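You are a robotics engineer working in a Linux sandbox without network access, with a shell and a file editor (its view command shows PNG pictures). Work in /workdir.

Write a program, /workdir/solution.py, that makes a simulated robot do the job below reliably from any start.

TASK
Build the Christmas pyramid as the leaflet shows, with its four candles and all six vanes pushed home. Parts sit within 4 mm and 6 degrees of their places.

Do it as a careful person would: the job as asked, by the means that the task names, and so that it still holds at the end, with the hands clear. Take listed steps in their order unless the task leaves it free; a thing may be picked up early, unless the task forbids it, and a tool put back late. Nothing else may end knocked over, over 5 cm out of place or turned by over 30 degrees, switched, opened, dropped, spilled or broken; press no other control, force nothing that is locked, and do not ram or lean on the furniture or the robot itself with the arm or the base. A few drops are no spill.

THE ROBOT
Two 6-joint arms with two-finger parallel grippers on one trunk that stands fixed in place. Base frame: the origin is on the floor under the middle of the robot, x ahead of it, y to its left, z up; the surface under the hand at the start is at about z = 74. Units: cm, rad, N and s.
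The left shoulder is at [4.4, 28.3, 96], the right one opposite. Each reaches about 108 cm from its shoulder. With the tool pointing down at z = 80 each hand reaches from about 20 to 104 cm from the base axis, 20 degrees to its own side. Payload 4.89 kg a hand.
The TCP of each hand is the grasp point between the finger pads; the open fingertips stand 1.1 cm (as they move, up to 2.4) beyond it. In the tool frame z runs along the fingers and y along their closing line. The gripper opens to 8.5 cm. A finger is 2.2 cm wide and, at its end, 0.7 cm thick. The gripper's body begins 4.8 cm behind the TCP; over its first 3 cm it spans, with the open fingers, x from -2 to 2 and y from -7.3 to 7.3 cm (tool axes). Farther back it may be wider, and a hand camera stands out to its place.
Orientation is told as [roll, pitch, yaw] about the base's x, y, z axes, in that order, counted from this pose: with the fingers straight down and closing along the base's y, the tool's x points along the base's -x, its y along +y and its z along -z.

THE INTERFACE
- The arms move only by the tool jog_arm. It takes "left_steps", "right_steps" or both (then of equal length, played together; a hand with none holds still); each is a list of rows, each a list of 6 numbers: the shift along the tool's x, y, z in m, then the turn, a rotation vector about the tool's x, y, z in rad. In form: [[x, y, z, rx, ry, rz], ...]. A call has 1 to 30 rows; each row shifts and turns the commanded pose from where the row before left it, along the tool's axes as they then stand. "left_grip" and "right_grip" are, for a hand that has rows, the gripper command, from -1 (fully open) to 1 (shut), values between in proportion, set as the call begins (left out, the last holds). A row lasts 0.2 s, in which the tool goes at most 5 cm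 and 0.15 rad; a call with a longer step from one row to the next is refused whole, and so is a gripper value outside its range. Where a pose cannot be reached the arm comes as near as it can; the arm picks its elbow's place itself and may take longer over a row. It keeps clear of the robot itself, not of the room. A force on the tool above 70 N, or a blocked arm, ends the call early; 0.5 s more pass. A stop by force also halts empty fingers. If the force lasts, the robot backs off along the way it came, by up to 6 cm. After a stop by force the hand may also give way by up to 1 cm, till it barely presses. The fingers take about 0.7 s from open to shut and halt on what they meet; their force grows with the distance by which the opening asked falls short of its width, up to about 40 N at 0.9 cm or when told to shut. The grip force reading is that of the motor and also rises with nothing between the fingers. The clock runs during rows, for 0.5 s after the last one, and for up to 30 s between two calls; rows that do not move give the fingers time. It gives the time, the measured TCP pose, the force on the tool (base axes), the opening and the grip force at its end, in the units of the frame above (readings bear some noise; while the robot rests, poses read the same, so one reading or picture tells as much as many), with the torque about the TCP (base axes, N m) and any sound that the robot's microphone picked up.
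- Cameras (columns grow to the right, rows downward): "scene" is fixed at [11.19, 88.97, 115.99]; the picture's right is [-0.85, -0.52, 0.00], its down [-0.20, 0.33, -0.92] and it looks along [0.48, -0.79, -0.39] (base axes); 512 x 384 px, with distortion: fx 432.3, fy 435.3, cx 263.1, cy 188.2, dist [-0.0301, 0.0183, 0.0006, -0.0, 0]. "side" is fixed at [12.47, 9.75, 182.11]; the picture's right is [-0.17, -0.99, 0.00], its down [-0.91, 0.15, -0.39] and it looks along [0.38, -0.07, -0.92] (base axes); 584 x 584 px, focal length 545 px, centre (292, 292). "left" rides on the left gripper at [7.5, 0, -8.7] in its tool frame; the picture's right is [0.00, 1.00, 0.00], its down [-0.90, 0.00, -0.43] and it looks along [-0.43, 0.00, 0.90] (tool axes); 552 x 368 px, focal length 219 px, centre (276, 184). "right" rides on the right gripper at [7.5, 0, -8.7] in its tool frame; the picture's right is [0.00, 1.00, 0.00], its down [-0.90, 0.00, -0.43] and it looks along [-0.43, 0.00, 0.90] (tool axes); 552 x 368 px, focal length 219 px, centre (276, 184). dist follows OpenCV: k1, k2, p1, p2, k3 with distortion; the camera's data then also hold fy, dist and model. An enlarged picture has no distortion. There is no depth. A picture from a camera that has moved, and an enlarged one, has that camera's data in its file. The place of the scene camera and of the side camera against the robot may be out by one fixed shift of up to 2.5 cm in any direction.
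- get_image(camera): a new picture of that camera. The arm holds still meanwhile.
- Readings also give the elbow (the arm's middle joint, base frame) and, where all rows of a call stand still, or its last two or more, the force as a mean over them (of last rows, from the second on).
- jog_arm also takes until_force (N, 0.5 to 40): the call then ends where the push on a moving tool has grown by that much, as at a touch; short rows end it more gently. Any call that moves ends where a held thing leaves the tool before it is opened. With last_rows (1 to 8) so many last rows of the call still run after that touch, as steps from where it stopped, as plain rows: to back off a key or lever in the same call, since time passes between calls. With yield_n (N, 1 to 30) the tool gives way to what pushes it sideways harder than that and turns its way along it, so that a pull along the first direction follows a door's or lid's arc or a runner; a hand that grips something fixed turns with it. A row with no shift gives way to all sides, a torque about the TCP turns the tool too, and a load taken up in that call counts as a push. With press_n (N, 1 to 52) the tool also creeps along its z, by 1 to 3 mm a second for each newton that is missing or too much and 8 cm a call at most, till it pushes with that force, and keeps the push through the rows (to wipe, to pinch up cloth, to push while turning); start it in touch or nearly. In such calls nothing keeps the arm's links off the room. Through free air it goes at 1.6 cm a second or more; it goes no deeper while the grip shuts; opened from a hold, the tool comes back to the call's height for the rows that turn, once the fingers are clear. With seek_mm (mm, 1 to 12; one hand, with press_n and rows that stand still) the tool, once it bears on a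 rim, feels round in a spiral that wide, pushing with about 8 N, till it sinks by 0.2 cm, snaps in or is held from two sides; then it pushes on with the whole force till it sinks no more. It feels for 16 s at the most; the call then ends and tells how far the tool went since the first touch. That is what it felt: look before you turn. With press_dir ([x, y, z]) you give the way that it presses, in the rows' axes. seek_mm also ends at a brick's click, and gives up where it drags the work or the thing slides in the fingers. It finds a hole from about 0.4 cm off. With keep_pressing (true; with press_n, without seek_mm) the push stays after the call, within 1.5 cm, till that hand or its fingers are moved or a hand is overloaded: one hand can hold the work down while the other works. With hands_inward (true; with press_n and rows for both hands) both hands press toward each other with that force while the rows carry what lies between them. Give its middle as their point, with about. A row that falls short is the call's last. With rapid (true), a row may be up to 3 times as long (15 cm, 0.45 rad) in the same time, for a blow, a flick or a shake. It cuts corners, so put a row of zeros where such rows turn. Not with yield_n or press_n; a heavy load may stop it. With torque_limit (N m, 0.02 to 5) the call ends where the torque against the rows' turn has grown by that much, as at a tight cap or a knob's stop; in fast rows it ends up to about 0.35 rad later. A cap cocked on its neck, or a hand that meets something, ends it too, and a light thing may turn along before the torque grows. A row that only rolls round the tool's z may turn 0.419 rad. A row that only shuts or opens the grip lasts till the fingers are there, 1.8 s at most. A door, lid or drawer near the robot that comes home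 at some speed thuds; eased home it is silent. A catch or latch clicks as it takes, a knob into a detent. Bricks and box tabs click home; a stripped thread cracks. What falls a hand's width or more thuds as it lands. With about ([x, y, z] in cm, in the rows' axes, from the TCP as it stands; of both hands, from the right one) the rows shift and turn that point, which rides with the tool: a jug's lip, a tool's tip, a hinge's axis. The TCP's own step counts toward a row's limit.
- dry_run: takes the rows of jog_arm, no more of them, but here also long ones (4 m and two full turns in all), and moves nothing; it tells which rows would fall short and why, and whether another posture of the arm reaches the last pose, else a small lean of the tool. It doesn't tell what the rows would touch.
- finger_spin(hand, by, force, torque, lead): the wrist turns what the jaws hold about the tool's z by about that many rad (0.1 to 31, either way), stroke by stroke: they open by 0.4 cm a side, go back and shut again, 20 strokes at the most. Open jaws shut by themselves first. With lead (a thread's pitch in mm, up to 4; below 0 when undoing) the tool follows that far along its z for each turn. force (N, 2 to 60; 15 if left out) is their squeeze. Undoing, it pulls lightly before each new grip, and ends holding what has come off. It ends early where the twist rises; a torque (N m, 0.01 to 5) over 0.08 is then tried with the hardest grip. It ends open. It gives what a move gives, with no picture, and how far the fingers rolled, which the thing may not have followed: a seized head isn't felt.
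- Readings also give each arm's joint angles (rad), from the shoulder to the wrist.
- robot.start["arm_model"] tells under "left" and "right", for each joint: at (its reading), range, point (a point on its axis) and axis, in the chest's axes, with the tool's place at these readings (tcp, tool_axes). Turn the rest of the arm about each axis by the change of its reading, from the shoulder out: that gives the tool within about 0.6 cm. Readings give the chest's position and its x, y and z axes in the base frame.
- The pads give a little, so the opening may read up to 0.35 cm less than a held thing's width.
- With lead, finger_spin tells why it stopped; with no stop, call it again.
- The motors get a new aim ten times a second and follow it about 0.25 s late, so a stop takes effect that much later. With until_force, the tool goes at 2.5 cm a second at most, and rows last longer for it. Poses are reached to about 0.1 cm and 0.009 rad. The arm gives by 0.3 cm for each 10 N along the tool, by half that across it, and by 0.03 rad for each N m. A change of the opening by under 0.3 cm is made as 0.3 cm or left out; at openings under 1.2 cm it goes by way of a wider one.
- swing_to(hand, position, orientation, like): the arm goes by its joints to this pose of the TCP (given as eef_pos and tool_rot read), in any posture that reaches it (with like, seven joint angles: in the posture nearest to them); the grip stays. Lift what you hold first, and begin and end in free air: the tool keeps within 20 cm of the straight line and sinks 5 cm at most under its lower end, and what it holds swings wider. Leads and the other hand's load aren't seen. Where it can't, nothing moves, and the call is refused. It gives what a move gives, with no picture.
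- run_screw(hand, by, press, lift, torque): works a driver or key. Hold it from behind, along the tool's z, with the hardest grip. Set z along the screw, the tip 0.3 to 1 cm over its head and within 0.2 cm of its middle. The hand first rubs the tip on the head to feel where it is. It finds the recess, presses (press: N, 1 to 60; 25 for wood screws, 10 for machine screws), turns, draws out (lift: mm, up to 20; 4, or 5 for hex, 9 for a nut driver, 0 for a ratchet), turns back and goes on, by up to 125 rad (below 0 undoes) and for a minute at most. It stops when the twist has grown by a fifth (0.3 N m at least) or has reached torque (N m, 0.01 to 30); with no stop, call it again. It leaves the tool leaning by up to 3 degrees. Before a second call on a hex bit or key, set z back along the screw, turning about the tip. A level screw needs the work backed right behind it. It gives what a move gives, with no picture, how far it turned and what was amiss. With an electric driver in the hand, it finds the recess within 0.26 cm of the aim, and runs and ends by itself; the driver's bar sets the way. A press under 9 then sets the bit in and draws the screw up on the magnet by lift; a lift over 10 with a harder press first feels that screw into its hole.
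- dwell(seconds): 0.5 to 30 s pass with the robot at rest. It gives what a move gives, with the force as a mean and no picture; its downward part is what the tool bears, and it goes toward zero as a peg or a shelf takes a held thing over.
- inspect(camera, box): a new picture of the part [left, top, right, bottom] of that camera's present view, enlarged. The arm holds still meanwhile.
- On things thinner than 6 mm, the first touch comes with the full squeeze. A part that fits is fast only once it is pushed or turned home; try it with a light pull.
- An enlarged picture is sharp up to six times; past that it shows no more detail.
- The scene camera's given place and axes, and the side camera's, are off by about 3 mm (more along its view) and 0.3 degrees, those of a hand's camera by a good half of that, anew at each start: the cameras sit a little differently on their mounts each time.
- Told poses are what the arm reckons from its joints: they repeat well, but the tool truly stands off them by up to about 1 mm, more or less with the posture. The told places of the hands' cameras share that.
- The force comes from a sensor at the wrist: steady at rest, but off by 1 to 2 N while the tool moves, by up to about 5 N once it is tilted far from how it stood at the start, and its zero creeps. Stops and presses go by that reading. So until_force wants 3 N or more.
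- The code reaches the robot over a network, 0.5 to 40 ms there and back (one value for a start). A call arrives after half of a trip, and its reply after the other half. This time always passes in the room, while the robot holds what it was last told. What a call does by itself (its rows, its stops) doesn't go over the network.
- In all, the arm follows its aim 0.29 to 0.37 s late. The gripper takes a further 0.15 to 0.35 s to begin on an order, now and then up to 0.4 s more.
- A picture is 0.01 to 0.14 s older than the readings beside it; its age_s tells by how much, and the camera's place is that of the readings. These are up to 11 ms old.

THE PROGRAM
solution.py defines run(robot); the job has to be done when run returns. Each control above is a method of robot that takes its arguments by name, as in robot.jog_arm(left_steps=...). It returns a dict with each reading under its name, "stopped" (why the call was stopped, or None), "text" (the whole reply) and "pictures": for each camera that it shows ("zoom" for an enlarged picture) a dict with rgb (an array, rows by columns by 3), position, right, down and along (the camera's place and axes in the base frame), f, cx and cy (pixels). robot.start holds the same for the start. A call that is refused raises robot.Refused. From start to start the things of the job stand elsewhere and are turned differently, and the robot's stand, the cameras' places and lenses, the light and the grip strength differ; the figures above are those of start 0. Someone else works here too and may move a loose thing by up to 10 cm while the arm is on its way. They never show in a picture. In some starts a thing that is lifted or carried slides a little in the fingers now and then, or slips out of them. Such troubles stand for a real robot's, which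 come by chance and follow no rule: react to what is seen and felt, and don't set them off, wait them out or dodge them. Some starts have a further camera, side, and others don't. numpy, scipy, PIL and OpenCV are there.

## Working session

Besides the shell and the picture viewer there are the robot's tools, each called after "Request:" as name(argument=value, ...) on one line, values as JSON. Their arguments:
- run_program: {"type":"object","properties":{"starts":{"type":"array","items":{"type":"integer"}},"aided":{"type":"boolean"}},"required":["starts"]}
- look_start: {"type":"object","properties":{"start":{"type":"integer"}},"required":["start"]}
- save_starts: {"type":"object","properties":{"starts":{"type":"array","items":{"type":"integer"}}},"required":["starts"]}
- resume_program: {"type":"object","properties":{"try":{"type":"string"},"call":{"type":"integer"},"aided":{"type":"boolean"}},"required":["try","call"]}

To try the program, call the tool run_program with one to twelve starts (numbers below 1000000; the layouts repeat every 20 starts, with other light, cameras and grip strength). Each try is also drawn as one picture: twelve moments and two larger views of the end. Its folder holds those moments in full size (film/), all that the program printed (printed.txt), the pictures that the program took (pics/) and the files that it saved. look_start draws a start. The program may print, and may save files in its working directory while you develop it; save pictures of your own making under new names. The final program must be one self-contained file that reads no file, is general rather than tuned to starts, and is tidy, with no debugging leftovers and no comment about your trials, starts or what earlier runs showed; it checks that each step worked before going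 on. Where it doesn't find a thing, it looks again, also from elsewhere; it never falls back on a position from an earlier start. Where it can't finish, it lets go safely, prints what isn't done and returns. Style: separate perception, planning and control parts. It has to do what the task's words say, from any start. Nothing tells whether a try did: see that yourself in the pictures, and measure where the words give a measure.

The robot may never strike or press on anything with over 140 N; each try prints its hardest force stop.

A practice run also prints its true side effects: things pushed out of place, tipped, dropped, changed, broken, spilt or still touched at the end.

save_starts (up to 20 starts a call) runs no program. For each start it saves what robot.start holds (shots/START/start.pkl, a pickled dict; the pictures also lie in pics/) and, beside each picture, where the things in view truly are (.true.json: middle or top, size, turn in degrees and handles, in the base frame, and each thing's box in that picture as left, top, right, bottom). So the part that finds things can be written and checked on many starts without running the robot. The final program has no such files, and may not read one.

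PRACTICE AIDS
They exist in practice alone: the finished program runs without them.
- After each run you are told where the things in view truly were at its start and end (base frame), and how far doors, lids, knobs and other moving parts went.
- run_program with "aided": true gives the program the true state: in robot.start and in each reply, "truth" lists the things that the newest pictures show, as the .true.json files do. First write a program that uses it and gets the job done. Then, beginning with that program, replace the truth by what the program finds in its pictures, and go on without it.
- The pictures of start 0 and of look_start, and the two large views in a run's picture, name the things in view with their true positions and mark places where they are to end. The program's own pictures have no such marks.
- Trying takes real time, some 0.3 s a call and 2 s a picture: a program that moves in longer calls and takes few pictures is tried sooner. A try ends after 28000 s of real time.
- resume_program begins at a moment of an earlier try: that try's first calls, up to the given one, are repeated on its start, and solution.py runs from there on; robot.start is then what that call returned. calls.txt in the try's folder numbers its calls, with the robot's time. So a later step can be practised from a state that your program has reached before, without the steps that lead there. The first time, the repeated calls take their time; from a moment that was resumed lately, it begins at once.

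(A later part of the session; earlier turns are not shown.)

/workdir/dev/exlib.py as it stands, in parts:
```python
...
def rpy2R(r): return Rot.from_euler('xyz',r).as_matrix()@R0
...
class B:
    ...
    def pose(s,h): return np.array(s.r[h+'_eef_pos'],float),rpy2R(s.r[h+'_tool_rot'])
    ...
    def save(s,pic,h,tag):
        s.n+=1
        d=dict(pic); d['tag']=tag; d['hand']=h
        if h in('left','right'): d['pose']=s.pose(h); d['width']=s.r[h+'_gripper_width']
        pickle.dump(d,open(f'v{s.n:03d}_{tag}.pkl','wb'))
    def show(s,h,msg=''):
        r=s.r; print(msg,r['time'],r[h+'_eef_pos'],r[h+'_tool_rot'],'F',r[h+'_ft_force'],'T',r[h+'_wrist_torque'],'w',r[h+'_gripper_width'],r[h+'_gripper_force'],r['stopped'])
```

View /workdir/tmp/a.png

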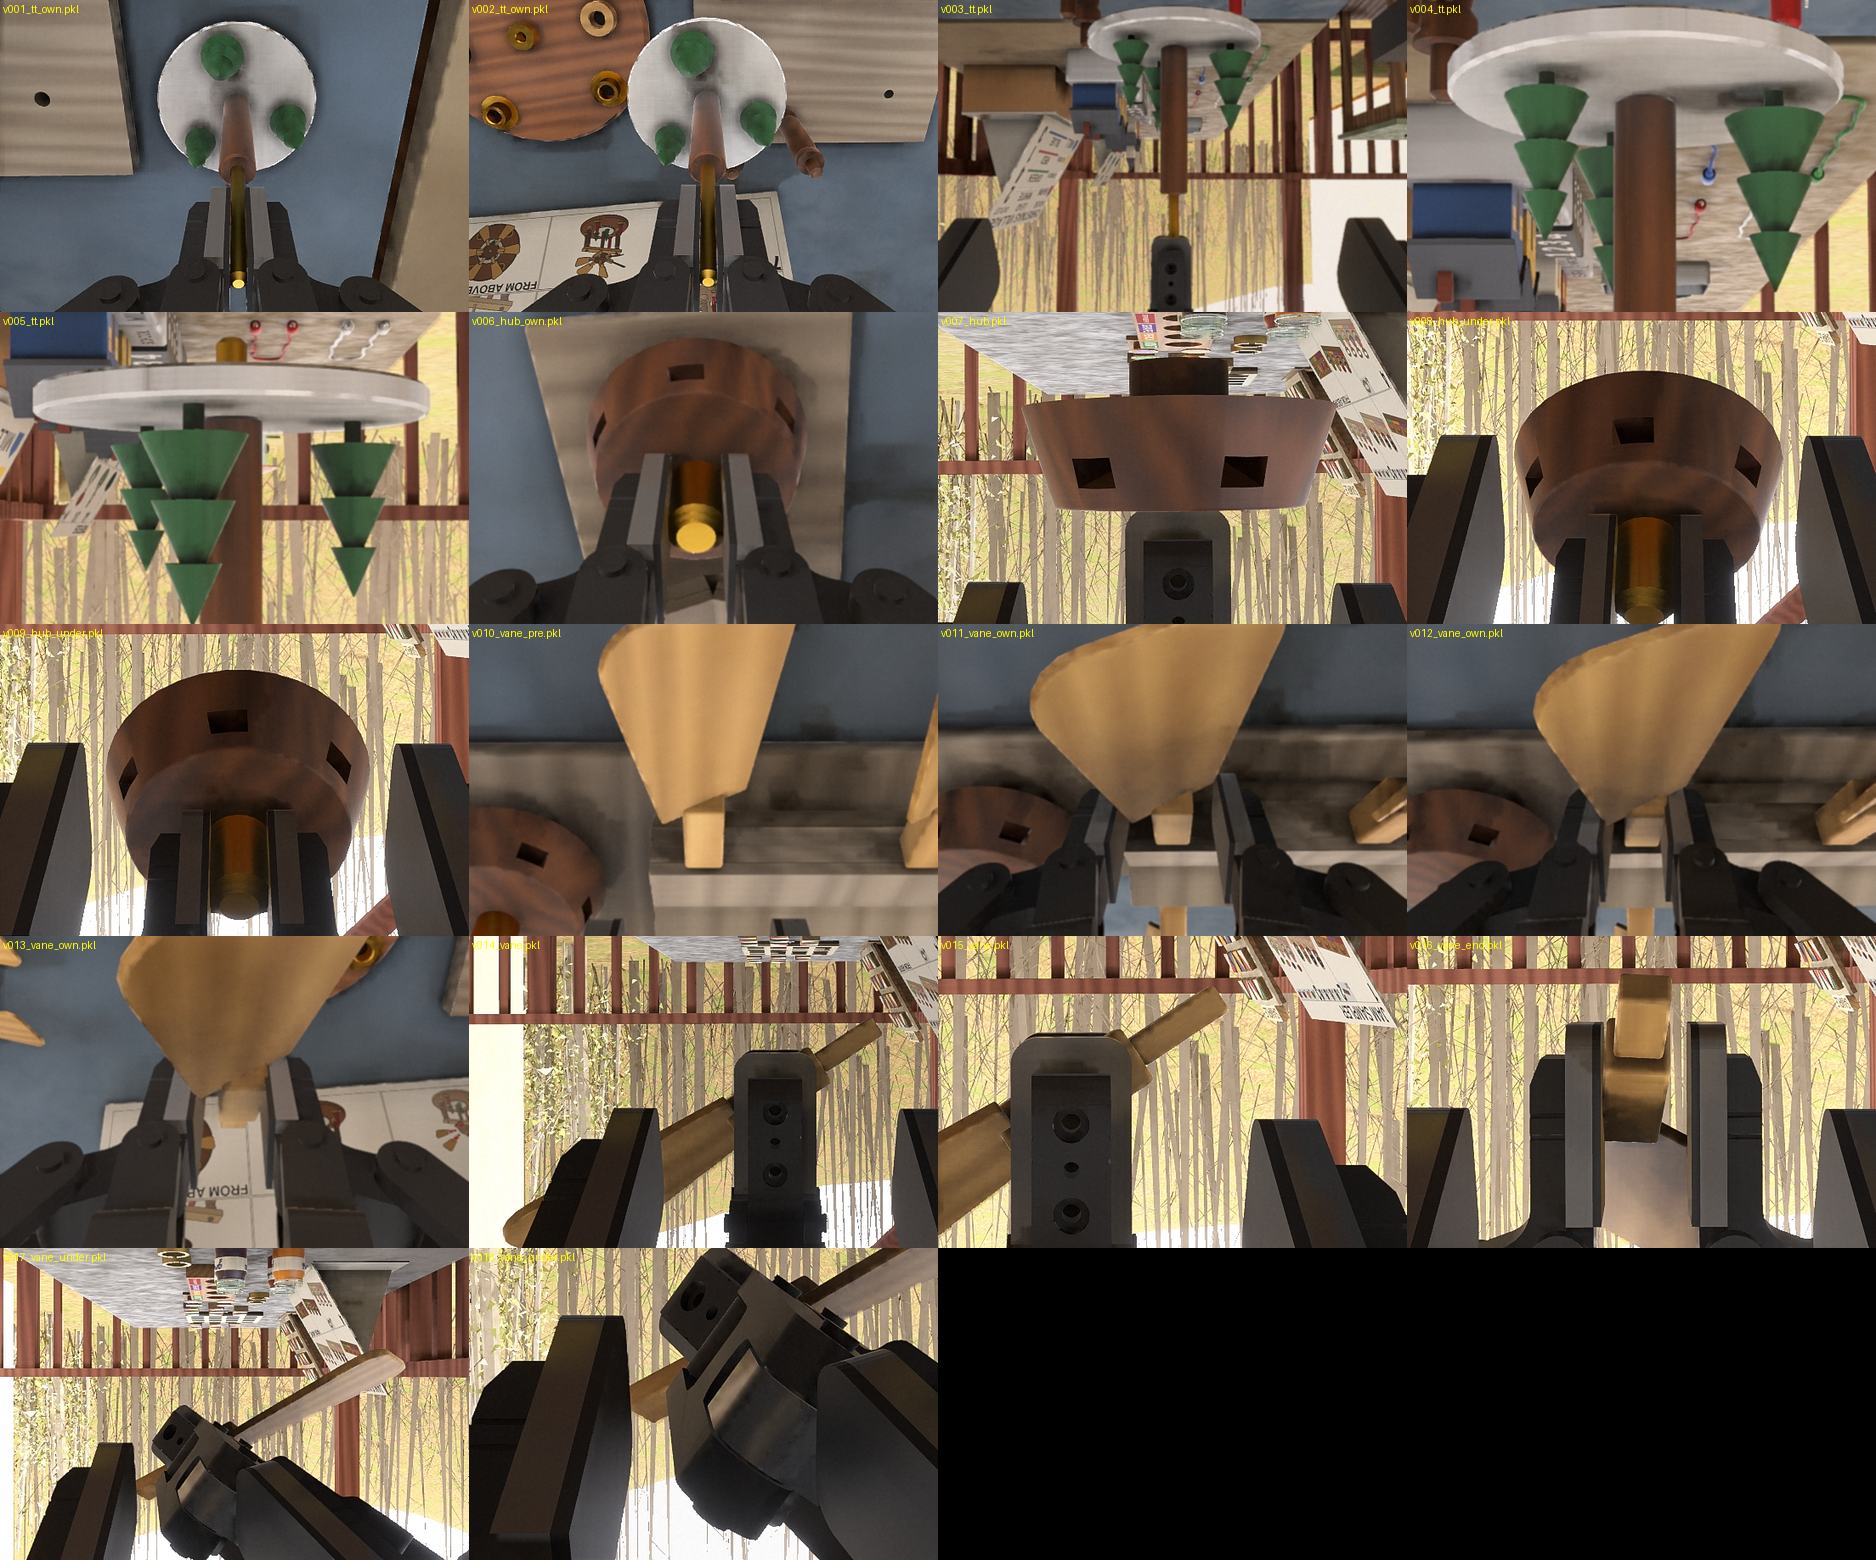

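```bash
cd /workdir; cat > dev/ex4.py <<'EOF'
def run(robot):
    b=B(robot); t=time.time()
    D=lambda yaw,pitch=0: rpy2R([0,np.radians(pitch),np.radians(yaw)])
    h='left'
    pc,Rc=b.pose(h)
    def mv(dp,dr=(0,0,0),n=1,pad=0,msg='',**kw):
        nonlocal pc,Rc
        rows=[]
        for i in range(n):
            rv=Rc.T@np.array(dr,float)/n
            rows.append([float(x) for x in list(Rc.T@np.array(dp,float)/100/n)+list(rv)]); Rc=Rc@Rot.from_rotvec(rv).as_matrix(); pc=pc+np.array(dp)/n
        b.r=robot.jog_arm(left_steps=rows+[[0.]*6]*pad,**kw)
        q,Q=b.pose(h); print(msg,dp,dr,'err',np.round(q-pc,2),np.round(1000*Rot.from_matrix(Q@Rc.T).as_rotvec()),b.r['time'],b.r['left_ft_force'])
    mv([-18,-15,-8],n=6); mv([0,0,0]); mv([0,0,0],pad=5)
    for i in range(4): mv([0.02,0,0])
    for i in range(4): mv([-0.05,0,0])
    for i in range(3): mv([0,0.1,0])
    for i in range(3): mv([0,-0.2,0])
    for i in range(3): mv([0,0,-0.5])
    for i in range(3): mv([0,0,0],[0.003,0,0])
    for i in range(3): mv([0,0,0],[0,-0.01,0])
    for i in range(2):
        mv([0,0,5],n=2); mv([0,0,-5],n=2)
    for i in range(2):
        mv([0,0,2],n=20); mv([0,0,-2],n=20)
    for i in range(2):
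        mv([0,10,0],n=3); mv([0,-10,0],n=3)
    print(time.time()-t)
EOF
cat dev/exlib.py dev/ex4.py > solution.py
```

```text
(no output)
```

Request:
run_program(starts=[0])

```text
start 0: the program ran to its end; ended at 50 s after 38 calls; force stops 0; side effects: none; picture: runs/006_start0/film.png
truly, at the start (base frame, cm): pyramid base middle [47.8, -2.6, 75.7], turned -86.0 degrees; pyramid turntable middle [66.8, 38.4, 82.2], turned 115.0 degrees; turned pillar middle [60.8, 22.9, 81.3], turned -179.0 degrees; turned pillar middle [61.0, 16.4, 81.3], turned -179.0 degrees; thin candle middle [47.5, 34.6, 78.3], turned -179.0 degrees; thin candle middle [47.7, 28.4, 78.3], turned -179.0 degrees; thin candle middle [47.8, 22.2, 78.3], turned -179.0 degrees; thin candle middle [48.0, 16.0, 78.3], turned -179.0 degrees; cross beam middle [43.1, 47.1, 74.6], turned 3.0 degrees; rotor hub middle [37.4, -30.7, 77.5], turned 148.0 degrees; rotor vane middle [44.9, -26.4, 78.0], turned 104.0 degrees; rotor vane middle [51.9, -24.6, 78.0], turned 104.0 degrees; rotor vane middle [58.9, -22.9, 78.0], turned 104.0 degrees; rotor vane middle [47.8, -38.0, 78.0], turned -76.0 degrees; rotor vane middle [54.8, -36.3, 78.0], turned -76.0 degrees; rotor vane middle [61.8, -34.6, 78.0], turned -76.0 degrees
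truly, at the end (base frame, cm): pyramid base middle [47.8, -2.6, 75.7], turned -86.0 degrees; pyramid turntable middle [66.8, 38.4, 82.2], turned 115.0 degrees; turned pillar middle [60.8, 22.9, 81.3], turned -179.0 degrees; turned pillar middle [61.0, 16.4, 81.3], turned -179.0 degrees; thin candle middle [47.5, 34.6, 78.3], turned -179.0 degrees; thin candle middle [47.7, 28.4, 78.3], turned -179.0 degrees; thin candle middle [47.8, 22.2, 78.3], turned -179.0 degrees; thin candle middle [48.0, 16.0, 78.3], turned -179.0 degrees; cross beam middle [43.1, 47.1, 74.6], turned 3.0 degrees; rotor hub middle [37.4, -30.7, 77.5], turned 148.0 degrees; rotor vane middle [44.9, -26.4, 78.0], turned 104.0 degrees; rotor vane middle [51.9, -24.6, 78.0], turned 104.0 degrees; rotor vane middle [58.9, -22.9, 78.0], turned 104.0 degrees; rotor vane middle [47.8, -38.0, 78.0], turned -76.0 degrees; rotor vane middle [54.8, -36.3, 78.0], turned -76.0 degrees; rotor vane middle [61.8, -34.6, 78.0], turned -76.0 degrees
[-0.05, 0, 0] (0, 0, 0) err [-0.04  0.02 -0.  ] [ 2. -2. -0.] 9.2 [-0.2, 0.3, 0.2]
 [-0.05, 0, 0] (0, 0, 0) err [ 0.01  0.02 -0.01] [ 2. -2. -0.] 10.1 [-0.1, 0.0, 0.1]
 [-0.05, 0, 0] (0, 0, 0) err [-0.02 -0.04 -0.02] [ 2. -2. -0.] 10.9 [0.0, 0.1, 0.1]
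 [0, 0.1, 0] (0, 0, 0) err [ 0.01  0.   -0.  ] [ 2. -2. -0.] 11.7 [0.2, -0.1, 0.6]
 [0, 0.1, 0] (0, 0, 0) err [-0.05 -0.03 -0.02] [ 2. -2. -0.] 12.5 [0.3, 0.0, 0.4]
 [0, 0.1, 0] (0, 0, 0) err [-0.02  0.01  0.01] [ 2. -2. -0.] 13.3 [-0.1, 0.3, 0.0]
 [0, -0.2, 0] (0, 0, 0) err [ 0.01 -0.04  0.02] [ 2. -2. -0.] 14.1 [0.1, 0.0, 0.1]
 [0, -0.2, 0] (0, 0, 0) err [-0.03  0.01 -0.  ] [ 2. -2. -0.] 14.9 [0.2, 0.3, 0.1]
 [0, -0.2, 0] (0, 0, 0) err [ 0.01  0.   -0.02] [ 2. -2. -0.] 15.7 [0.0, 0.5, 0.4]
 [0, 0, -0.5] (0, 0, 0) err [-0.01  0.02 -0.02] [ 2. -0. -0.] 16.5 [0.0, -0.2, 0.5]
 [0, 0, -0.5] (0, 0, 0) err [-0.    0.   -0.02] [ 2. -2. -0.] 17.3 [-0.4, 0.4, 0.6]
 [0, 0, -0.5] (0, 0, 0) err [-0.03  0.01 -0.03] [ 2. -2. -0.] 18.1 [-0.4, 0.1, 0.8]
 [0, 0, 0] [0.003, 0, 0] err [-0.03  0.01 -0.02] [-1. -2. -0.] 18.9 [-0.3, 0.1, 0.6]
 [0, 0, 0] [0.003, 0, 0] err [-0.03  0.01 -0.02] [-4. -2. -0.] 19.7 [-0.3, 0.2, 0.7]
 [0, 0, 0] [0.003, 0, 0] err [-0.02  0.   -0.03] [-0.  3. -0.] 20.5 [-0.2, -0.2, 0.4]
 [0, 0, 0] [0, -0.01, 0] err [-0.04  0.   -0.01] [-3.  1. -0.] 21.3 [-0.4, 0.2, 0.2]
 [0, 0, 0] [0, -0.01, 0] err [-0.05  0.   -0.  ] [2. 4. 0.] 22.1 [-0.3, 0.3, 0.1]
 [0, 0, 0] [0, -0.01, 0] err [-0.06  0.01 -0.  ] [-2.  2. -0.] 22.9 [-0.1, 0.1, 0.1]
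 [0, 0, 5] (0, 0, 0) err [-0.03  0.   -0.03] [-2.  0. -0.] 23.9 [0.0, 0.2, 0.4]
 [0, 0, -5] (0, 0, 0) err [-0.03 -0.01  0.03] [-2.  2. -0.] 24.9 [-0.4, 0.4, 0.6]
 [0, 0, 5] (0, 0, 0) err [-0.04  0.03 -0.03] [-2.  0. -0.] 25.9 [-0.3, 0.2, 0.3]
 [0, 0, -5] (0, 0, 0) err [-0.01  0.   -0.02] [-2.  2. -0.] 26.9 [0.2, 0.5, 0.3]
 [0, 0, 2] (0, 0, 0) err [-0.05  0.03  0.01] [-2.  2. -0.] 31.5 [-0.2, 0.4, 0.3]
 [0, 0, -2] (0, 0, 0) err [ 0.02  0.01 -0.03] [-2.  2. -0.] 36.1 [-0.1, 0.2, 0.2]
 [0, 0, 2] (0, 0, 0) err [-0.11  0.03 -0.02] [-2.  2. -0.] 40.7 [0.2, -0.1, 0.0]
 [0, 0, -2] (0, 0, 0) err [-0.03 -0.01 -0.03] [-2.  2. -0.] 45.3 [-0.3, 0.0, 0.7]
 [0, 10, 0] (0, 0, 0) err [-0.02  0.03 -0.06] [-5.  2. -0.] 46.5 [0.0, 0.1, 0.0]
 [0, -10, 0] (0, 0, 0) err [-0.06 -0.02 -0.01] [1. 2. 0.] 47.7 [-0.5, 0.8, 0.5]
 [0, 10, 0] (0, 0, 0) err [-0.02  0.03 -0.06] [-6.  2. -0.] 48.9 [-0.3, 0.1, 0.3]
 [0, -10, 0] (0, 0, 0) err [-0.03 -0.03 -0.01] [1. 2. 0.] 50.1 [0.2, 0.3, 0.1]
29.312140464782715
```

```bash
mkdir -p /workdir/src; cd /workdir; cat > src/a_geom.py <<'EOF'
"""Builds the Christmas pyramid with two arms, in the order of its leaflet.

The file has five parts: geometry, solid models, perception, planning and control.
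Lengths are in cm, angles in rad and forces in N; poses are 4 x 4 matrices.
"""
import itertools

import cv2
import numpy as np
from scipy.spatial import ConvexHull
from scipy.spatial.transform import Rotation

# ======================================================================================
# Geometry
# ======================================================================================

X, Y, Z = np.eye(3)
deg = np.radians


def unit(v):
    v = np.asarray(v, float)
    return v / np.maximum(np.linalg.norm(v, axis=-1, keepdims=True), 1e-12)


def turn(vector):
    """The rotation matrix of a rotation vector."""
    return cv2.Rodrigues(np.asarray(vector, float))[0]


def turn_vector(R):
    return Rotation.from_matrix(R).as_rotvec()


def pose(place=(0, 0, 0), R=None):
    T = np.eye(4)
    T[:3, 3] = place
    if R is not None:
        T[:3, :3] = R
    return T


def spin(axis, angle):
    return pose(R=turn(np.asarray(axis, float) * angle))


def inverse(T):
    return pose(-T[:3, :3].T @ T[:3, 3], T[:3, :3].T)


def carry(T, points):
    """Points given in the frame T, in the frame that T is given in."""
    return np.asarray(points, float) @ T[:3, :3].T + T[:3, 3]


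def shifted(T, offset):
    """The pose moved by an offset along the outer frame's axes."""
    return pose(offset) @ T


def heading(v):
    return np.arctan2(v[1], v[0])


def level(angle):
    return np.array([np.cos(angle), np.sin(angle), 0.0])


def wrap(angle, period=2 * np.pi):
    return (angle + period / 2) % period - period / 2


def angle_between(a, b):
    return np.arctan2(np.linalg.norm(np.cross(a, b)), np.dot(a, b))


def shortest_turn(a, b):
    """The smallest rotation that takes direction a to direction b."""
    axis = np.cross(unit(a), unit(b))
    if np.linalg.norm(axis) < 1e-9:
        axis = np.cross(a, X if abs(unit(a)[0]) < 0.9 else Y)
    return turn(unit(axis) * angle_between(a, b))


def frame_from(place, z, y):
    """A pose with that z axis and its y axis as near to y as can be."""
    z = unit(z)
    x = unit(np.cross(y, z))
    return pose(place, np.column_stack([x, np.cross(z, x), z]))


def apart(A, B):
    """Distance and angle between two poses."""
    return (np.linalg.norm(A[:3, 3] - B[:3, 3]),
            np.linalg.norm(turn_vector(A[:3, :3].T @ B[:3, :3])))


def between(A, B, share):
    """The pose that share of the straight way from A to B."""
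    way = turn_vector(A[:3, :3].T @ B[:3, :3])
    return pose(A[:3, 3] + share * (B[:3, 3] - A[:3, 3]), A[:3, :3] @ turn(share * way))
EOF
cat > src/b_shape.py <<'EOF'


# ======================================================================================
# Solid models
# ======================================================================================

SKIN = 0.012  # solids are this much smaller than their edges, so as not to hide them


class Shape:
    """Cones about upright axes and convex hulls, with the edges that they show."""

    def __init__(self):
        self.cones = np.zeros((0, 6))   # x, y, z0, z1, r0, r1
        self.hulls = []                 # rows of outward plane equations
        self.corners = []               # each hull's vertices
        self.rims = []                  # x, y, z, r, normals (r, z) of the two faces that meet
        self.lines = []                 # both ends, normals of the two faces that meet

    def turned(self, profile, at=(0, 0)):
        """Adds a solid of revolution; the profile lists (radius, z) upward."""
        ring = np.array([(0, profile[0][1]), *profile, (0, profile[-1][1])], float)
        steps = np.diff(ring, axis=0)
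        normals = unit(np.column_stack([steps[:, 1], -steps[:, 0]]))
        for (r0, z0), (r1, z1) in zip(profile, profile[1:]):
            if z1 > z0:
                self.cones = np.vstack([self.cones, [*at, z0, z1, r0, r1]])
        for (r, z), below, above in zip(profile, normals, normals[1:]):
            if r > 0.02:
                self.rims.append((*at, z, r, *below, *above))
        return self

    def bore(self, radius, z, at=(0, 0), facing=1):
        """Adds the rim of a hole in a level face."""
        self.rims.append((*at, z, radius, 0, facing, -1, 0))
        return self

    def hull(self, vertices):
        vertices = np.asarray(vertices, float)
        mesh = ConvexHull(vertices)
        self.hulls.append(np.unique(np.round(mesh.equations, 6), axis=0))
        self.corners.append(vertices)
        for face, (corners, neighbours) in enumerate(zip(mesh.simplices, mesh.neighbors)):
            for k, other in enumerate(neighbours):
                one, two = mesh.equations[face, :3], mesh.equations[other, :3]
                if other > face and one @ two < 0.9999:
                    self.lines.append((*vertices[np.delete(corners, k)], one, two))
        return self

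    def box(self, x, y, z):
        return self.hull(list(itertools.product(x, y, z)))

    def opening(self, corners, normal):
        """Adds the outline of a hole in a face."""
        for a, b in zip(corners, np.roll(corners, -1, axis=0)):
            self.lines.append((a, b, unit(normal), unit(np.mean(corners, axis=0) - (a + b) / 2)))
        return self

    def contour(self, eye, step):
        """Points and directions of the edges as seen from eye, and which of them bound the shape."""
        points, tangents, outer = [], [], []

        def segment(a, b, is_outer):
            count = max(1, int(round(np.linalg.norm(b - a) / step)))
            points.append(a + np.outer((np.arange(count) + 0.5) / count, b - a))
            tangents.append(np.tile(unit(b - a), (count, 1)))
            outer.append(np.full(count, is_outer))

        for x, y, z0, z1, r0, r1 in self.cones:
            aside = eye[:2] - (x, y)
            cosine = (r0 + (r1 - r0) * (eye[2] - z0) / (z1 - z0)) / max(np.hypot(*aside), 1e-6)
            if abs(cosine) < 1:
                for sign in (-1, 1):
                    out = level(heading(aside) + sign * np.arccos(cosine))
                    segment((x, y, z0) + r0 * out, (x, y, z1) + r1 * out, True)
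        for x, y, z, r, ar, az, br, bz in self.rims:
            count = max(10, int(2 * np.pi * r / step))
            angles = np.arange(count) * 2 * np.pi / count
            out = np.column_stack([np.cos(angles), np.sin(angles), np.zeros(count)])
            ring = (x, y, z) + r * out
            radial, rise = np.sum((eye - ring) * out, axis=1), eye[2] - z
            first, second = ar * radial + az * rise > 0, br * radial + bz * rise > 0
            keep = (first != second) | (first & second & (ar * br + az * bz < 0.6))
            points.append(ring[keep])
            tangents.append(np.cross(Z, out[keep]))
            outer.append((first != second)[keep])
        for a, b, one, two in self.lines:
            first, second = (eye - a) @ one > 0, (eye - a) @ two > 0
            if first != second or (first and one @ two < 0.6):
                segment(a, b, first != second)
        return np.vstack(points), np.vstack(tangents), np.concatenate(outer)

    def hides(self, eye, points):
        """Which points lie in or behind the shape, as seen from eye."""
        rays = points - eye
        hidden = np.zeros(len(points), bool)
        if len(self.cones):
            x, y, z0, z1, r0, r1 = self.cones.T
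            dx, dy = rays[:, :1], rays[:, 1:2]
            dz = np.where(np.abs(rays[:, 2:]) < 1e-9, 1e-9, rays[:, 2:])
            low, high = (z0 + SKIN - eye[2]) / dz, (z1 - SKIN - eye[2]) / dz
            enter, leave = np.maximum(np.minimum(low, high), 0), np.minimum(np.maximum(low, high), 1)
            slope = (r1 - r0) / (z1 - z0)
            ex, ey, er = eye[0] - x, eye[1] - y, r0 + slope * (eye[2] - z0) - SKIN * np.hypot(1, slope)
            a = dx ** 2 + dy ** 2 - (slope * dz) ** 2
            b = ex * dx + ey * dy - er * slope * dz
            c = ex ** 2 + ey ** 2 - er ** 2
            nearest = np.clip(-b / np.where(np.abs(a) < 1e-9, 1e-9, a), enter, leave)
            inside = np.min([(a * t + 2 * b) * t + c for t in (enter, leave, nearest)], axis=0) < 0
            hidden |= np.any(inside & (enter < leave), axis=1)
        for planes in self.hulls:
            height = planes[:, :3] @ eye + planes[:, 3] + SKIN
            rate = rays @ planes[:, :3].T
            t = -height / np.where(np.abs(rate) < 1e-9, 1e-9, rate)
            enter = np.max(np.where(rate < -1e-9, t, 0), axis=1)
            leave = np.min(np.where(rate >= -1e-9, t, 1), axis=1)
            hidden |= np.maximum(enter, 0) < np.minimum(leave, 1)
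        return hidden
EOF
cat > dev/shapefit.py <<'EOF'
import sys,pickle,glob; sys.path.insert(0,'/workdir')
exec(open('/workdir/src/a_geom.py').read()); exec(open('/workdir/src/b_shape.py').read())
from scipy.optimize import least_squares
from PIL import Image
class V:
    def __init__(s,f):
        d=pickle.load(open(f,'rb')); s.d=d; s.rgb=d['rgb']; s.f=d['f']; s.c=np.array([d['cx'],d['cy']]); s.name=f.split('/')[-1]
        R=np.c_[d['right'],d['down'],d['along']]; u,_,vt=np.linalg.svd(R); s.T=pose(d['position'],u@vt)
        lab=cv2.cvtColor(s.rgb.astype(np.float32)/255,cv2.COLOR_RGB2Lab); s.lab=cv2.GaussianBlur(lab,(0,0),.8)
    def proj(s,P,T=None):
        c=carry(inverse(s.T if T is None else T),P); return s.c-.5+s.f*c[...,:2]/c[...,2:]
    def ray(s,uv): return unit(s.T[:3,:3]@np.r_[(np.array(uv)+.5-s.c)/s.f,1])
    def onplane(s,uv,p,n):
        r=s.ray(uv); return s.T[:3,3]+r*((np.array(p)-s.T[:3,3])@n)/(r@n)
def edges(v,uv,n,R):
    t=np.c_[-n[:,1],n[:,0]]; ss=np.arange(-R-1.5,R+1.6,.5)
    prof=0
    for k in(-1.5,0,1.5):
        m=(uv[:,None]+n[:,None]*ss[None,:,None]+t[:,None]*k).astype(np.float32)
        prof=prof+cv2.remap(v.lab,m[...,0],m[...,1],cv2.INTER_LINEAR,borderMode=cv2.BORDER_REPLICATE)/3
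    g=np.linalg.norm(prof[:,2:]-prof[:,:-2],axis=2); ss=ss[1:-1]
    pk=(g[:,1:-1]>=g[:,:-2])&(g[:,1:-1]>g[:,2:]); gg=g[:,1:-1]
    sc=pk*gg/(gg+3)*np.exp(-.5*(ss[1:-1]/(R*.6))**2); k=sc.argmax(1); i=np.arange(len(uv))
    a,b,c=g[i,k],g[i,k+1],g[i,k+2]; off=.5*(a-c)/np.minimum(a-2*b+c,-1e-6)
    return ss[k+1]+.5*np.clip(off,-1,1), np.where(sc[i,k]>0,b,0)
def samples(v,sh,T,Tc,step,occ=()):
    eye=carry(inverse(T),Tc[:3,3]); P,Tn,o=sh.contour(eye,step); keep=~sh.hides(eye,P); P,Tn,o=P[keep],Tn[keep],o[keep]
    W=carry(T,P); uv=v.proj(W,Tc); t=unit(v.proj(carry(T,P+.01*Tn),Tc)-uv)
    k=(uv>3).all(1)&(uv<np.array(v.rgb.shape[1::-1])-4).all(1)
    for s2,T2 in occ: k&=~s2.hides(carry(inverse(T2),Tc[:3,3]),carry(inverse(T2),W))
    return P[k],uv[k],np.c_[-t[k,1],t[k,0]],o[k]
def draw(v,items,sc=2,Tc=None,step=.1):
    im=cv2.resize(v.rgb,None,fx=sc,fy=sc,interpolation=cv2.INTER_CUBIC)
    for sh,T in items:
        P,uv,n,o=samples(v,sh,T,v.T if Tc is None else Tc,step)
        for (x,y),oo in zip((uv+.5)*sc-.5,o): cv2.circle(im,(int(round(x)),int(round(y))),0 if sc<2 else 1,(0,255,0) if oo else (0,255,255),-1)
    return im
def mont(ims,cols,out):
    w=max(i.shape[1] for i in ims);h=max(i.shape[0] for i in ims)
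    M=np.zeros((h*((len(ims)+cols-1)//cols),w*cols,3),np.uint8)
    for k,i in enumerate(ims): M[(k//cols)*h:(k//cols)*h+i.shape[0],(k%cols)*w:(k%cols)*w+i.shape[1]]=i
    Image.fromarray(M).save(out)
def tw(T,d): return T@pose(d[:3],turn(d[3:]))
def fitshape(make,par,free,obs,wins=(8,6,4,3,2,2,1.5),step=.12,psig=(.3,.3,.3,.03,.03,.03),ssig=.3,occ=None):
    """obs: list of [view,T]; each view has its own pose (with a prior)."""
    par=dict(par); par0=dict(par); T0=[o[1].copy() for o in obs]; nf=len(free)
    for R in wins:
        sh=make(par); pert=[]
        for k in free:
            q=dict(par); q[k]+=.01; pert.append(make(q))
        N=nf+6*len(obs); H=np.zeros((N,N)); g=np.zeros(N); st=[]
        for j,(v,T) in enumerate(obs):
            oc=occ(v) if occ else ()
            P,uv,n,o=samples(v,sh,T,v.T,step,oc); d,s=edges(v,uv,n,R)
            J=np.zeros((len(P),N))
            for i in range(6):
                e=np.zeros(6); e[i]=1e-4; J[:,nf+6*j+i]=((v.proj(carry(tw(T,e),P))-uv)*n).sum(1)/1e-4
            eye=carry(inverse(T),v.T[:3,3]); P0,_,_=sh.contour(eye,step)
            from scipy.spatial import cKDTree
            for i,s2 in enumerate(pert):
                P2,T2,_=s2.contour(eye,step); dd,ii=cKDTree(P2).query(P); Q=P2[ii]; Q=Q+T2[ii]*((P-Q)*T2[ii]).sum(1)[:,None]
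                mv=np.linalg.norm(Q-P,axis=1)
                J[:,i]=np.where((mv<.12)&(dd<step*.7),((v.proj(carry(T,Q))-uv)*n).sum(1)/.01,0)
            w=(s>1.5)*s/(s+3)*np.clip(1-(d/(R*1.1))**2,0,1)**2/.5**2/4
            H+=J.T@(J*w[:,None]); g+=J.T@(w*d)
            D=inverse(T0[j])@T; e=np.r_[D[:3,3],turn_vector(D[:3,:3])]; sl=slice(nf+6*j,nf+6*j+6)
            H[sl,sl]+=np.diag(1/np.array(psig)**2); g[sl]-=e/np.array(psig)**2
            ok=(s>1.5)&(abs(d)<1); st.append(f'{ok[o].mean():.2f}/{np.sqrt((d[ok]**2).mean()):.2f}')
        for i,k in enumerate(free): H[i,i]+=1/ssig**2; g[i]-=(par[k]-par0[k])/ssig**2
        x=np.linalg.solve(H,g)
        for i,k in enumerate(free): par[k]+=x[i]
        for j,o in enumerate(obs): o[1]=tw(o[1],x[nf+6*j:nf+6*j+6])
    sd=np.sqrt(np.diag(np.linalg.inv(H)))
    print('fit',st); print({k:(round(float(par[k]),3),round(float(sd[i]),3)) for i,k in enumerate(free)})
    for v,T in obs: print(v.name,np.round(T[:3,3],2),np.round(np.degrees(Rotation.from_matrix(T[:3,:3]).as_euler('xyz')),1))
    return par
def load(run,*ids): return [V(glob.glob(f'/workdir/runs/{run}*/v{i:03d}_*.pkl')[0]) for i in ids]
EOF
cat > dev/m_base.py <<'EOF'
exec(open('/workdir/dev/shapefit.py').read())
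vs=load('003',1,2,3,4,5)
v=vs[1]
for uv in [(277.5,184),(166,191),(391,176),(185,89),(360,76),(196,288),(374,277)]: print(np.round(v.onplane(uv,[0,0,77.3],Z)-[47.8,-2.6,0],2))
def make(p):
    s=Shape().turned([(p['R'],0),(p['R'],p['h1']),(p['R2'],p['h'])])
    s.turned([(p['br'],p['h']),(p['br'],p['bh'])]).bore(p['bi'],p['bh'])
    for a in(-1,1):
        at=(a*p['px'],0); s.turned([(p['pr'],p['h']),(p['pr'],p['ph'])],at).bore(p['pi'],p['ph'],at)
        for b in(-1,1):
            at=(a*p['cx'],b*p['cy']); s.turned([(p['dr'],p['h']),(p['dr'],p['h']+.1),(p['cr'],p['h']+.1),(p['cr'],p['ch'])],at).bore(p['ci'],p['ch'],at)
    return s
par=dict(R=11.6,h1=1.3,R2=11.2,h=1.8,br=1.2,bh=3.3,bi=.42,px=7.5,pr=1.55,ph=3.4,pi=.72,cx=6.0,cy=6.8,dr=1.85,cr=1.1,ch=3.3,ci=.75)
obs=[[v,pose([47.8,-2.6,74],turn(Z*deg(-86)))] for v in vs]
par=fitshape(make,par,[],obs,wins=(8,6,4),step=.2)
par=fitshape(make,par,[k for k in par if k not in('R',)],obs,wins=(4,4,3,3,2,2,2,1.5),step=.2)
mont([draw(v,[(make(par),T)],step=.25) for v,T in obs[1::3]],2,'/workdir/tmp/a.png')
EOF
python3 dev/m_base.py
```

```text
[2.00e-02 7.00e-02 7.73e+01]
[ 0.48 -7.26 77.3 ]
[-0.5   7.53 77.3 ]
[-6.23 -6.02 77.3 ]
[-7.09  5.5  77.3 ]
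[ 6.86 -5.29 77.3 ]
[ 6.13  6.41 77.3 ]
fit ['0.81/0.49', '0.79/0.50', '0.81/0.51', '0.80/0.53', '0.67/0.51']
{}
v001_base.pkl [47.91 -2.57 73.69] [  0.    0.1 -86.2]
v002_base.pkl [47.78 -2.55 73.64] [ -0.3   0.  -86.3]
v003_base.pkl [47.77 -2.52 73.69] [ -0.3   0.3 -86.2]
v004_base.pkl [47.76 -2.63 73.7 ] [ -0.3  -0.2 -86.2]
v005_base.pkl [47.86 -2.39 73.74] [ -0.2   0.2 -86.1]
fit ['0.93/0.36', '0.90/0.29', '0.92/0.37', '0.93/0.36', '0.87/0.45']
{'h1': (0.942, 0.03), 'R2': (11.195, 0.005), 'h': (1.59, 0.023), 'br': (1.208, 0.004), 'bh': (2.905, 0.027), 'bi': (0.393, 0.012), 'px': (7.512, 0.005), 'pr': (1.507, 0.003), 'ph': (3.099, 0.024), 'pi': (0.698, 0.005), 'cx': (6.012, 0.003), 'cy': (6.814, 0.004), 'dr': (1.883, 0.002), 'cr': (1.16, 0.003), 'ch': (2.881, 0.024), 'ci': (0.717, 0.004)}
v001_base.pkl [47.91 -2.57 74.01] [ -0.4   0.1 -86.2]
v002_base.pkl [47.78 -2.55 73.99] [ -0.2   0.1 -86.3]
v003_base.pkl [47.77 -2.53 74.02] [ -0.4  -0.3 -86.2]
v004_base.pkl [47.77 -2.63 74.03] [  0.1  -0.3 -86.2]
v005_base.pkl [47.83 -2.44 74.05] [ -0.3  -0.1 -86.1]
```

View /workdir/tmp/a.png

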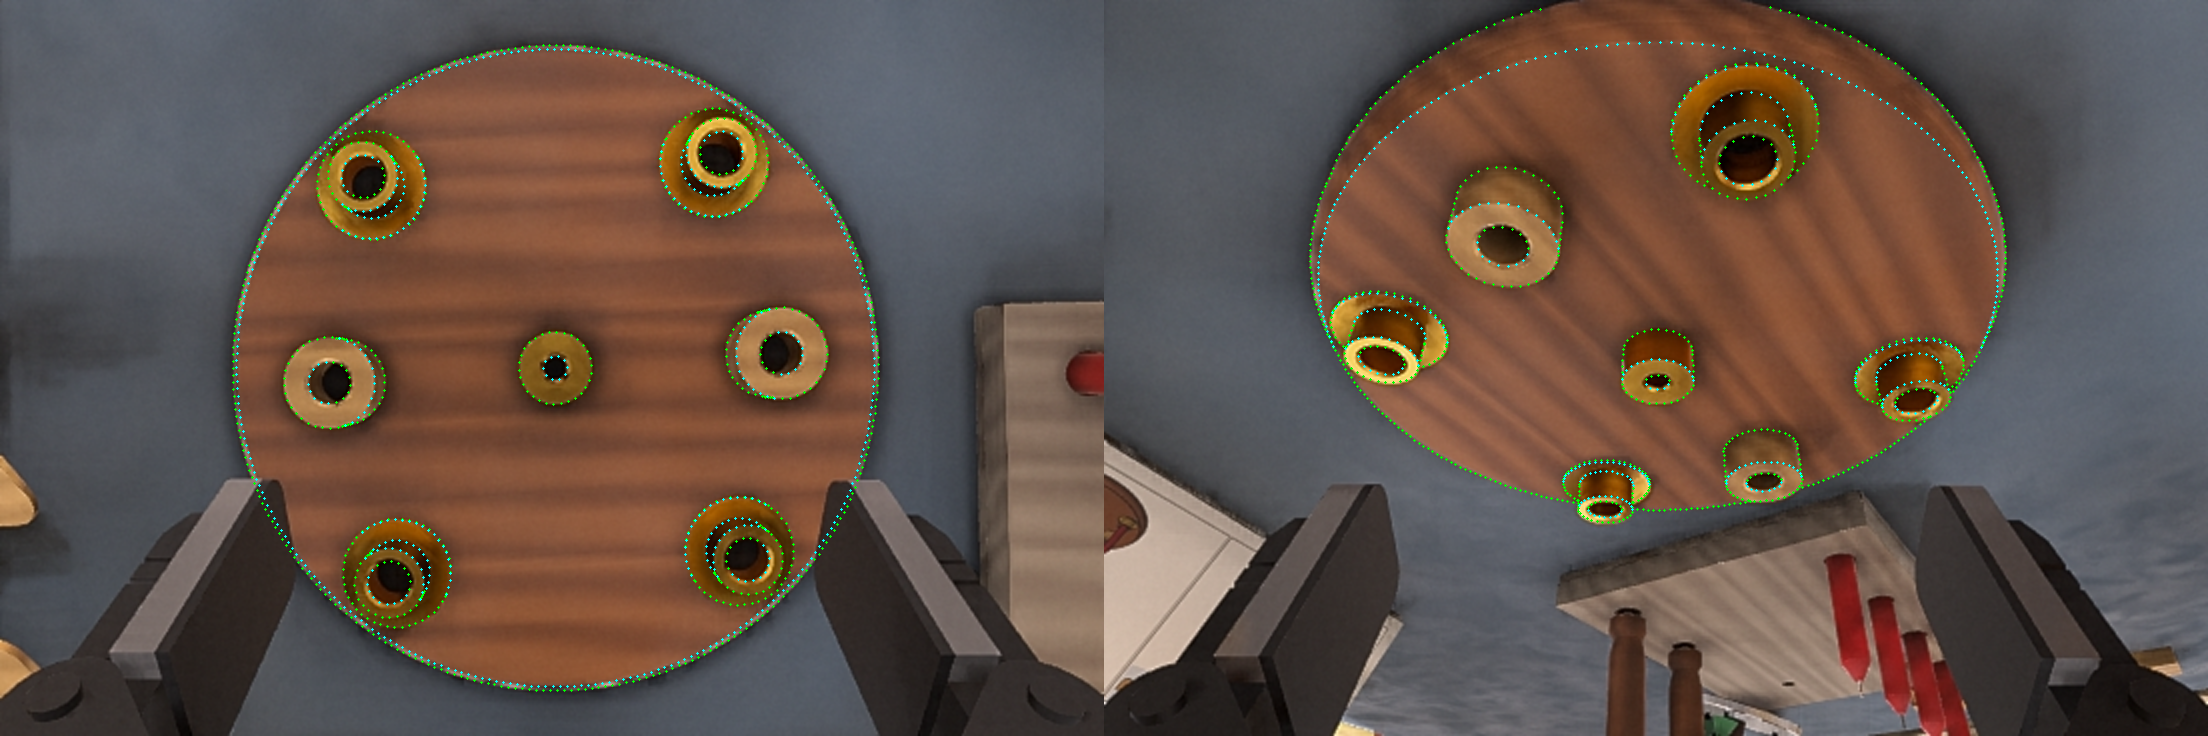

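```bash
cd /workdir; cat >> dev/shapefit.py <<'EOF'
def rect(v,o,ex,ey,xr,yr,s=60,grid=.5):
    xs=np.arange(xr[0],xr[1],1/s); ys=np.arange(yr[1],yr[0],-1/s)
    P=np.array(o,float)+xs[None,:,None]*np.array(ex)+ys[:,None,None]*np.array(ey)
    m=v.proj(P).astype(np.float32); im=cv2.remap(v.rgb,m[...,0],m[...,1],cv2.INTER_CUBIC)
    im=(255*(im/255.)**.7).astype(np.uint8); ov=im.copy()
    for x in np.arange(np.ceil(xr[0]/grid)*grid,xr[1],grid):
        i=int(round((x-xr[0])*s)); cv2.line(ov,(i,0),(i,len(ys)),(0,255,255) if abs(x%1)<1e-6 else (0,120,255),1)
    for y in np.arange(np.ceil(yr[0]/grid)*grid,yr[1],grid):
        i=int(round((yr[1]-y)*s)); cv2.line(ov,(0,i),(len(xs),i),(0,255,255) if abs(y%1)<1e-6 else (0,120,255),1)
    im=cv2.addWeighted(im,.7,ov,.3,0)
    for x in range(int(np.ceil(xr[0])),int(np.ceil(xr[1]))): cv2.putText(im,str(x),(int((x-xr[0])*s)+2,12),0,.4,(255,255,0))
    for y in range(int(np.ceil(yr[0])),int(np.ceil(yr[1]))): cv2.putText(im,str(y),(2,int((yr[1]-y)*s)-2),0,.4,(255,255,0))
    return im
def hcat(ims,out):
    h=max(i.shape[0] for i in ims); Image.fromarray(np.hstack([np.pad(i,((0,h-i.shape[0]),(0,4),(0,0))) for i in ims])).save(out)
EOF
cat > dev/m_r.py <<'EOF'
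exec(open('/workdir/dev/shapefit.py').read())
a,b,c,d,e=load('004',9,10,11,14,3)
ims=[rect(a,[46.93,8.02,100.04-10.9],X,Z,(-2,2),(-.5,14.2),60), rect(d,[47.09,7.97,99.91-6.9],X,Z,(-2,2),(-.5,9),90)]
t3,t5,h7=load('005',3,5,7)
ims+=[rect(t3,[46.94,10.03,103.96-15.47],X,Z,(-5.2,5.2),(-.5,16),50),rect(h7,[47,-10,100-5.66],X,Z,(-4,4),(-.5,5),75)]
hcat(ims,'/workdir/tmp/a.png')
v14,v15,v16=load('005',14,15,16)
hcat([rect(v15,[47,-10,100],X,Z,(-3,5),(-4.2,1),90),rect(v16,[47,-8,100],X,Z,(-2,2),(-4.2,1),90),rect(e,[46.98,8.01,100.05],X,Z,(-7.5,7.5),(-3,11),45,1)],'/workdir/tmp/b.png')
EOF
python3 dev/m_r.py
```

```text
(no output)
```

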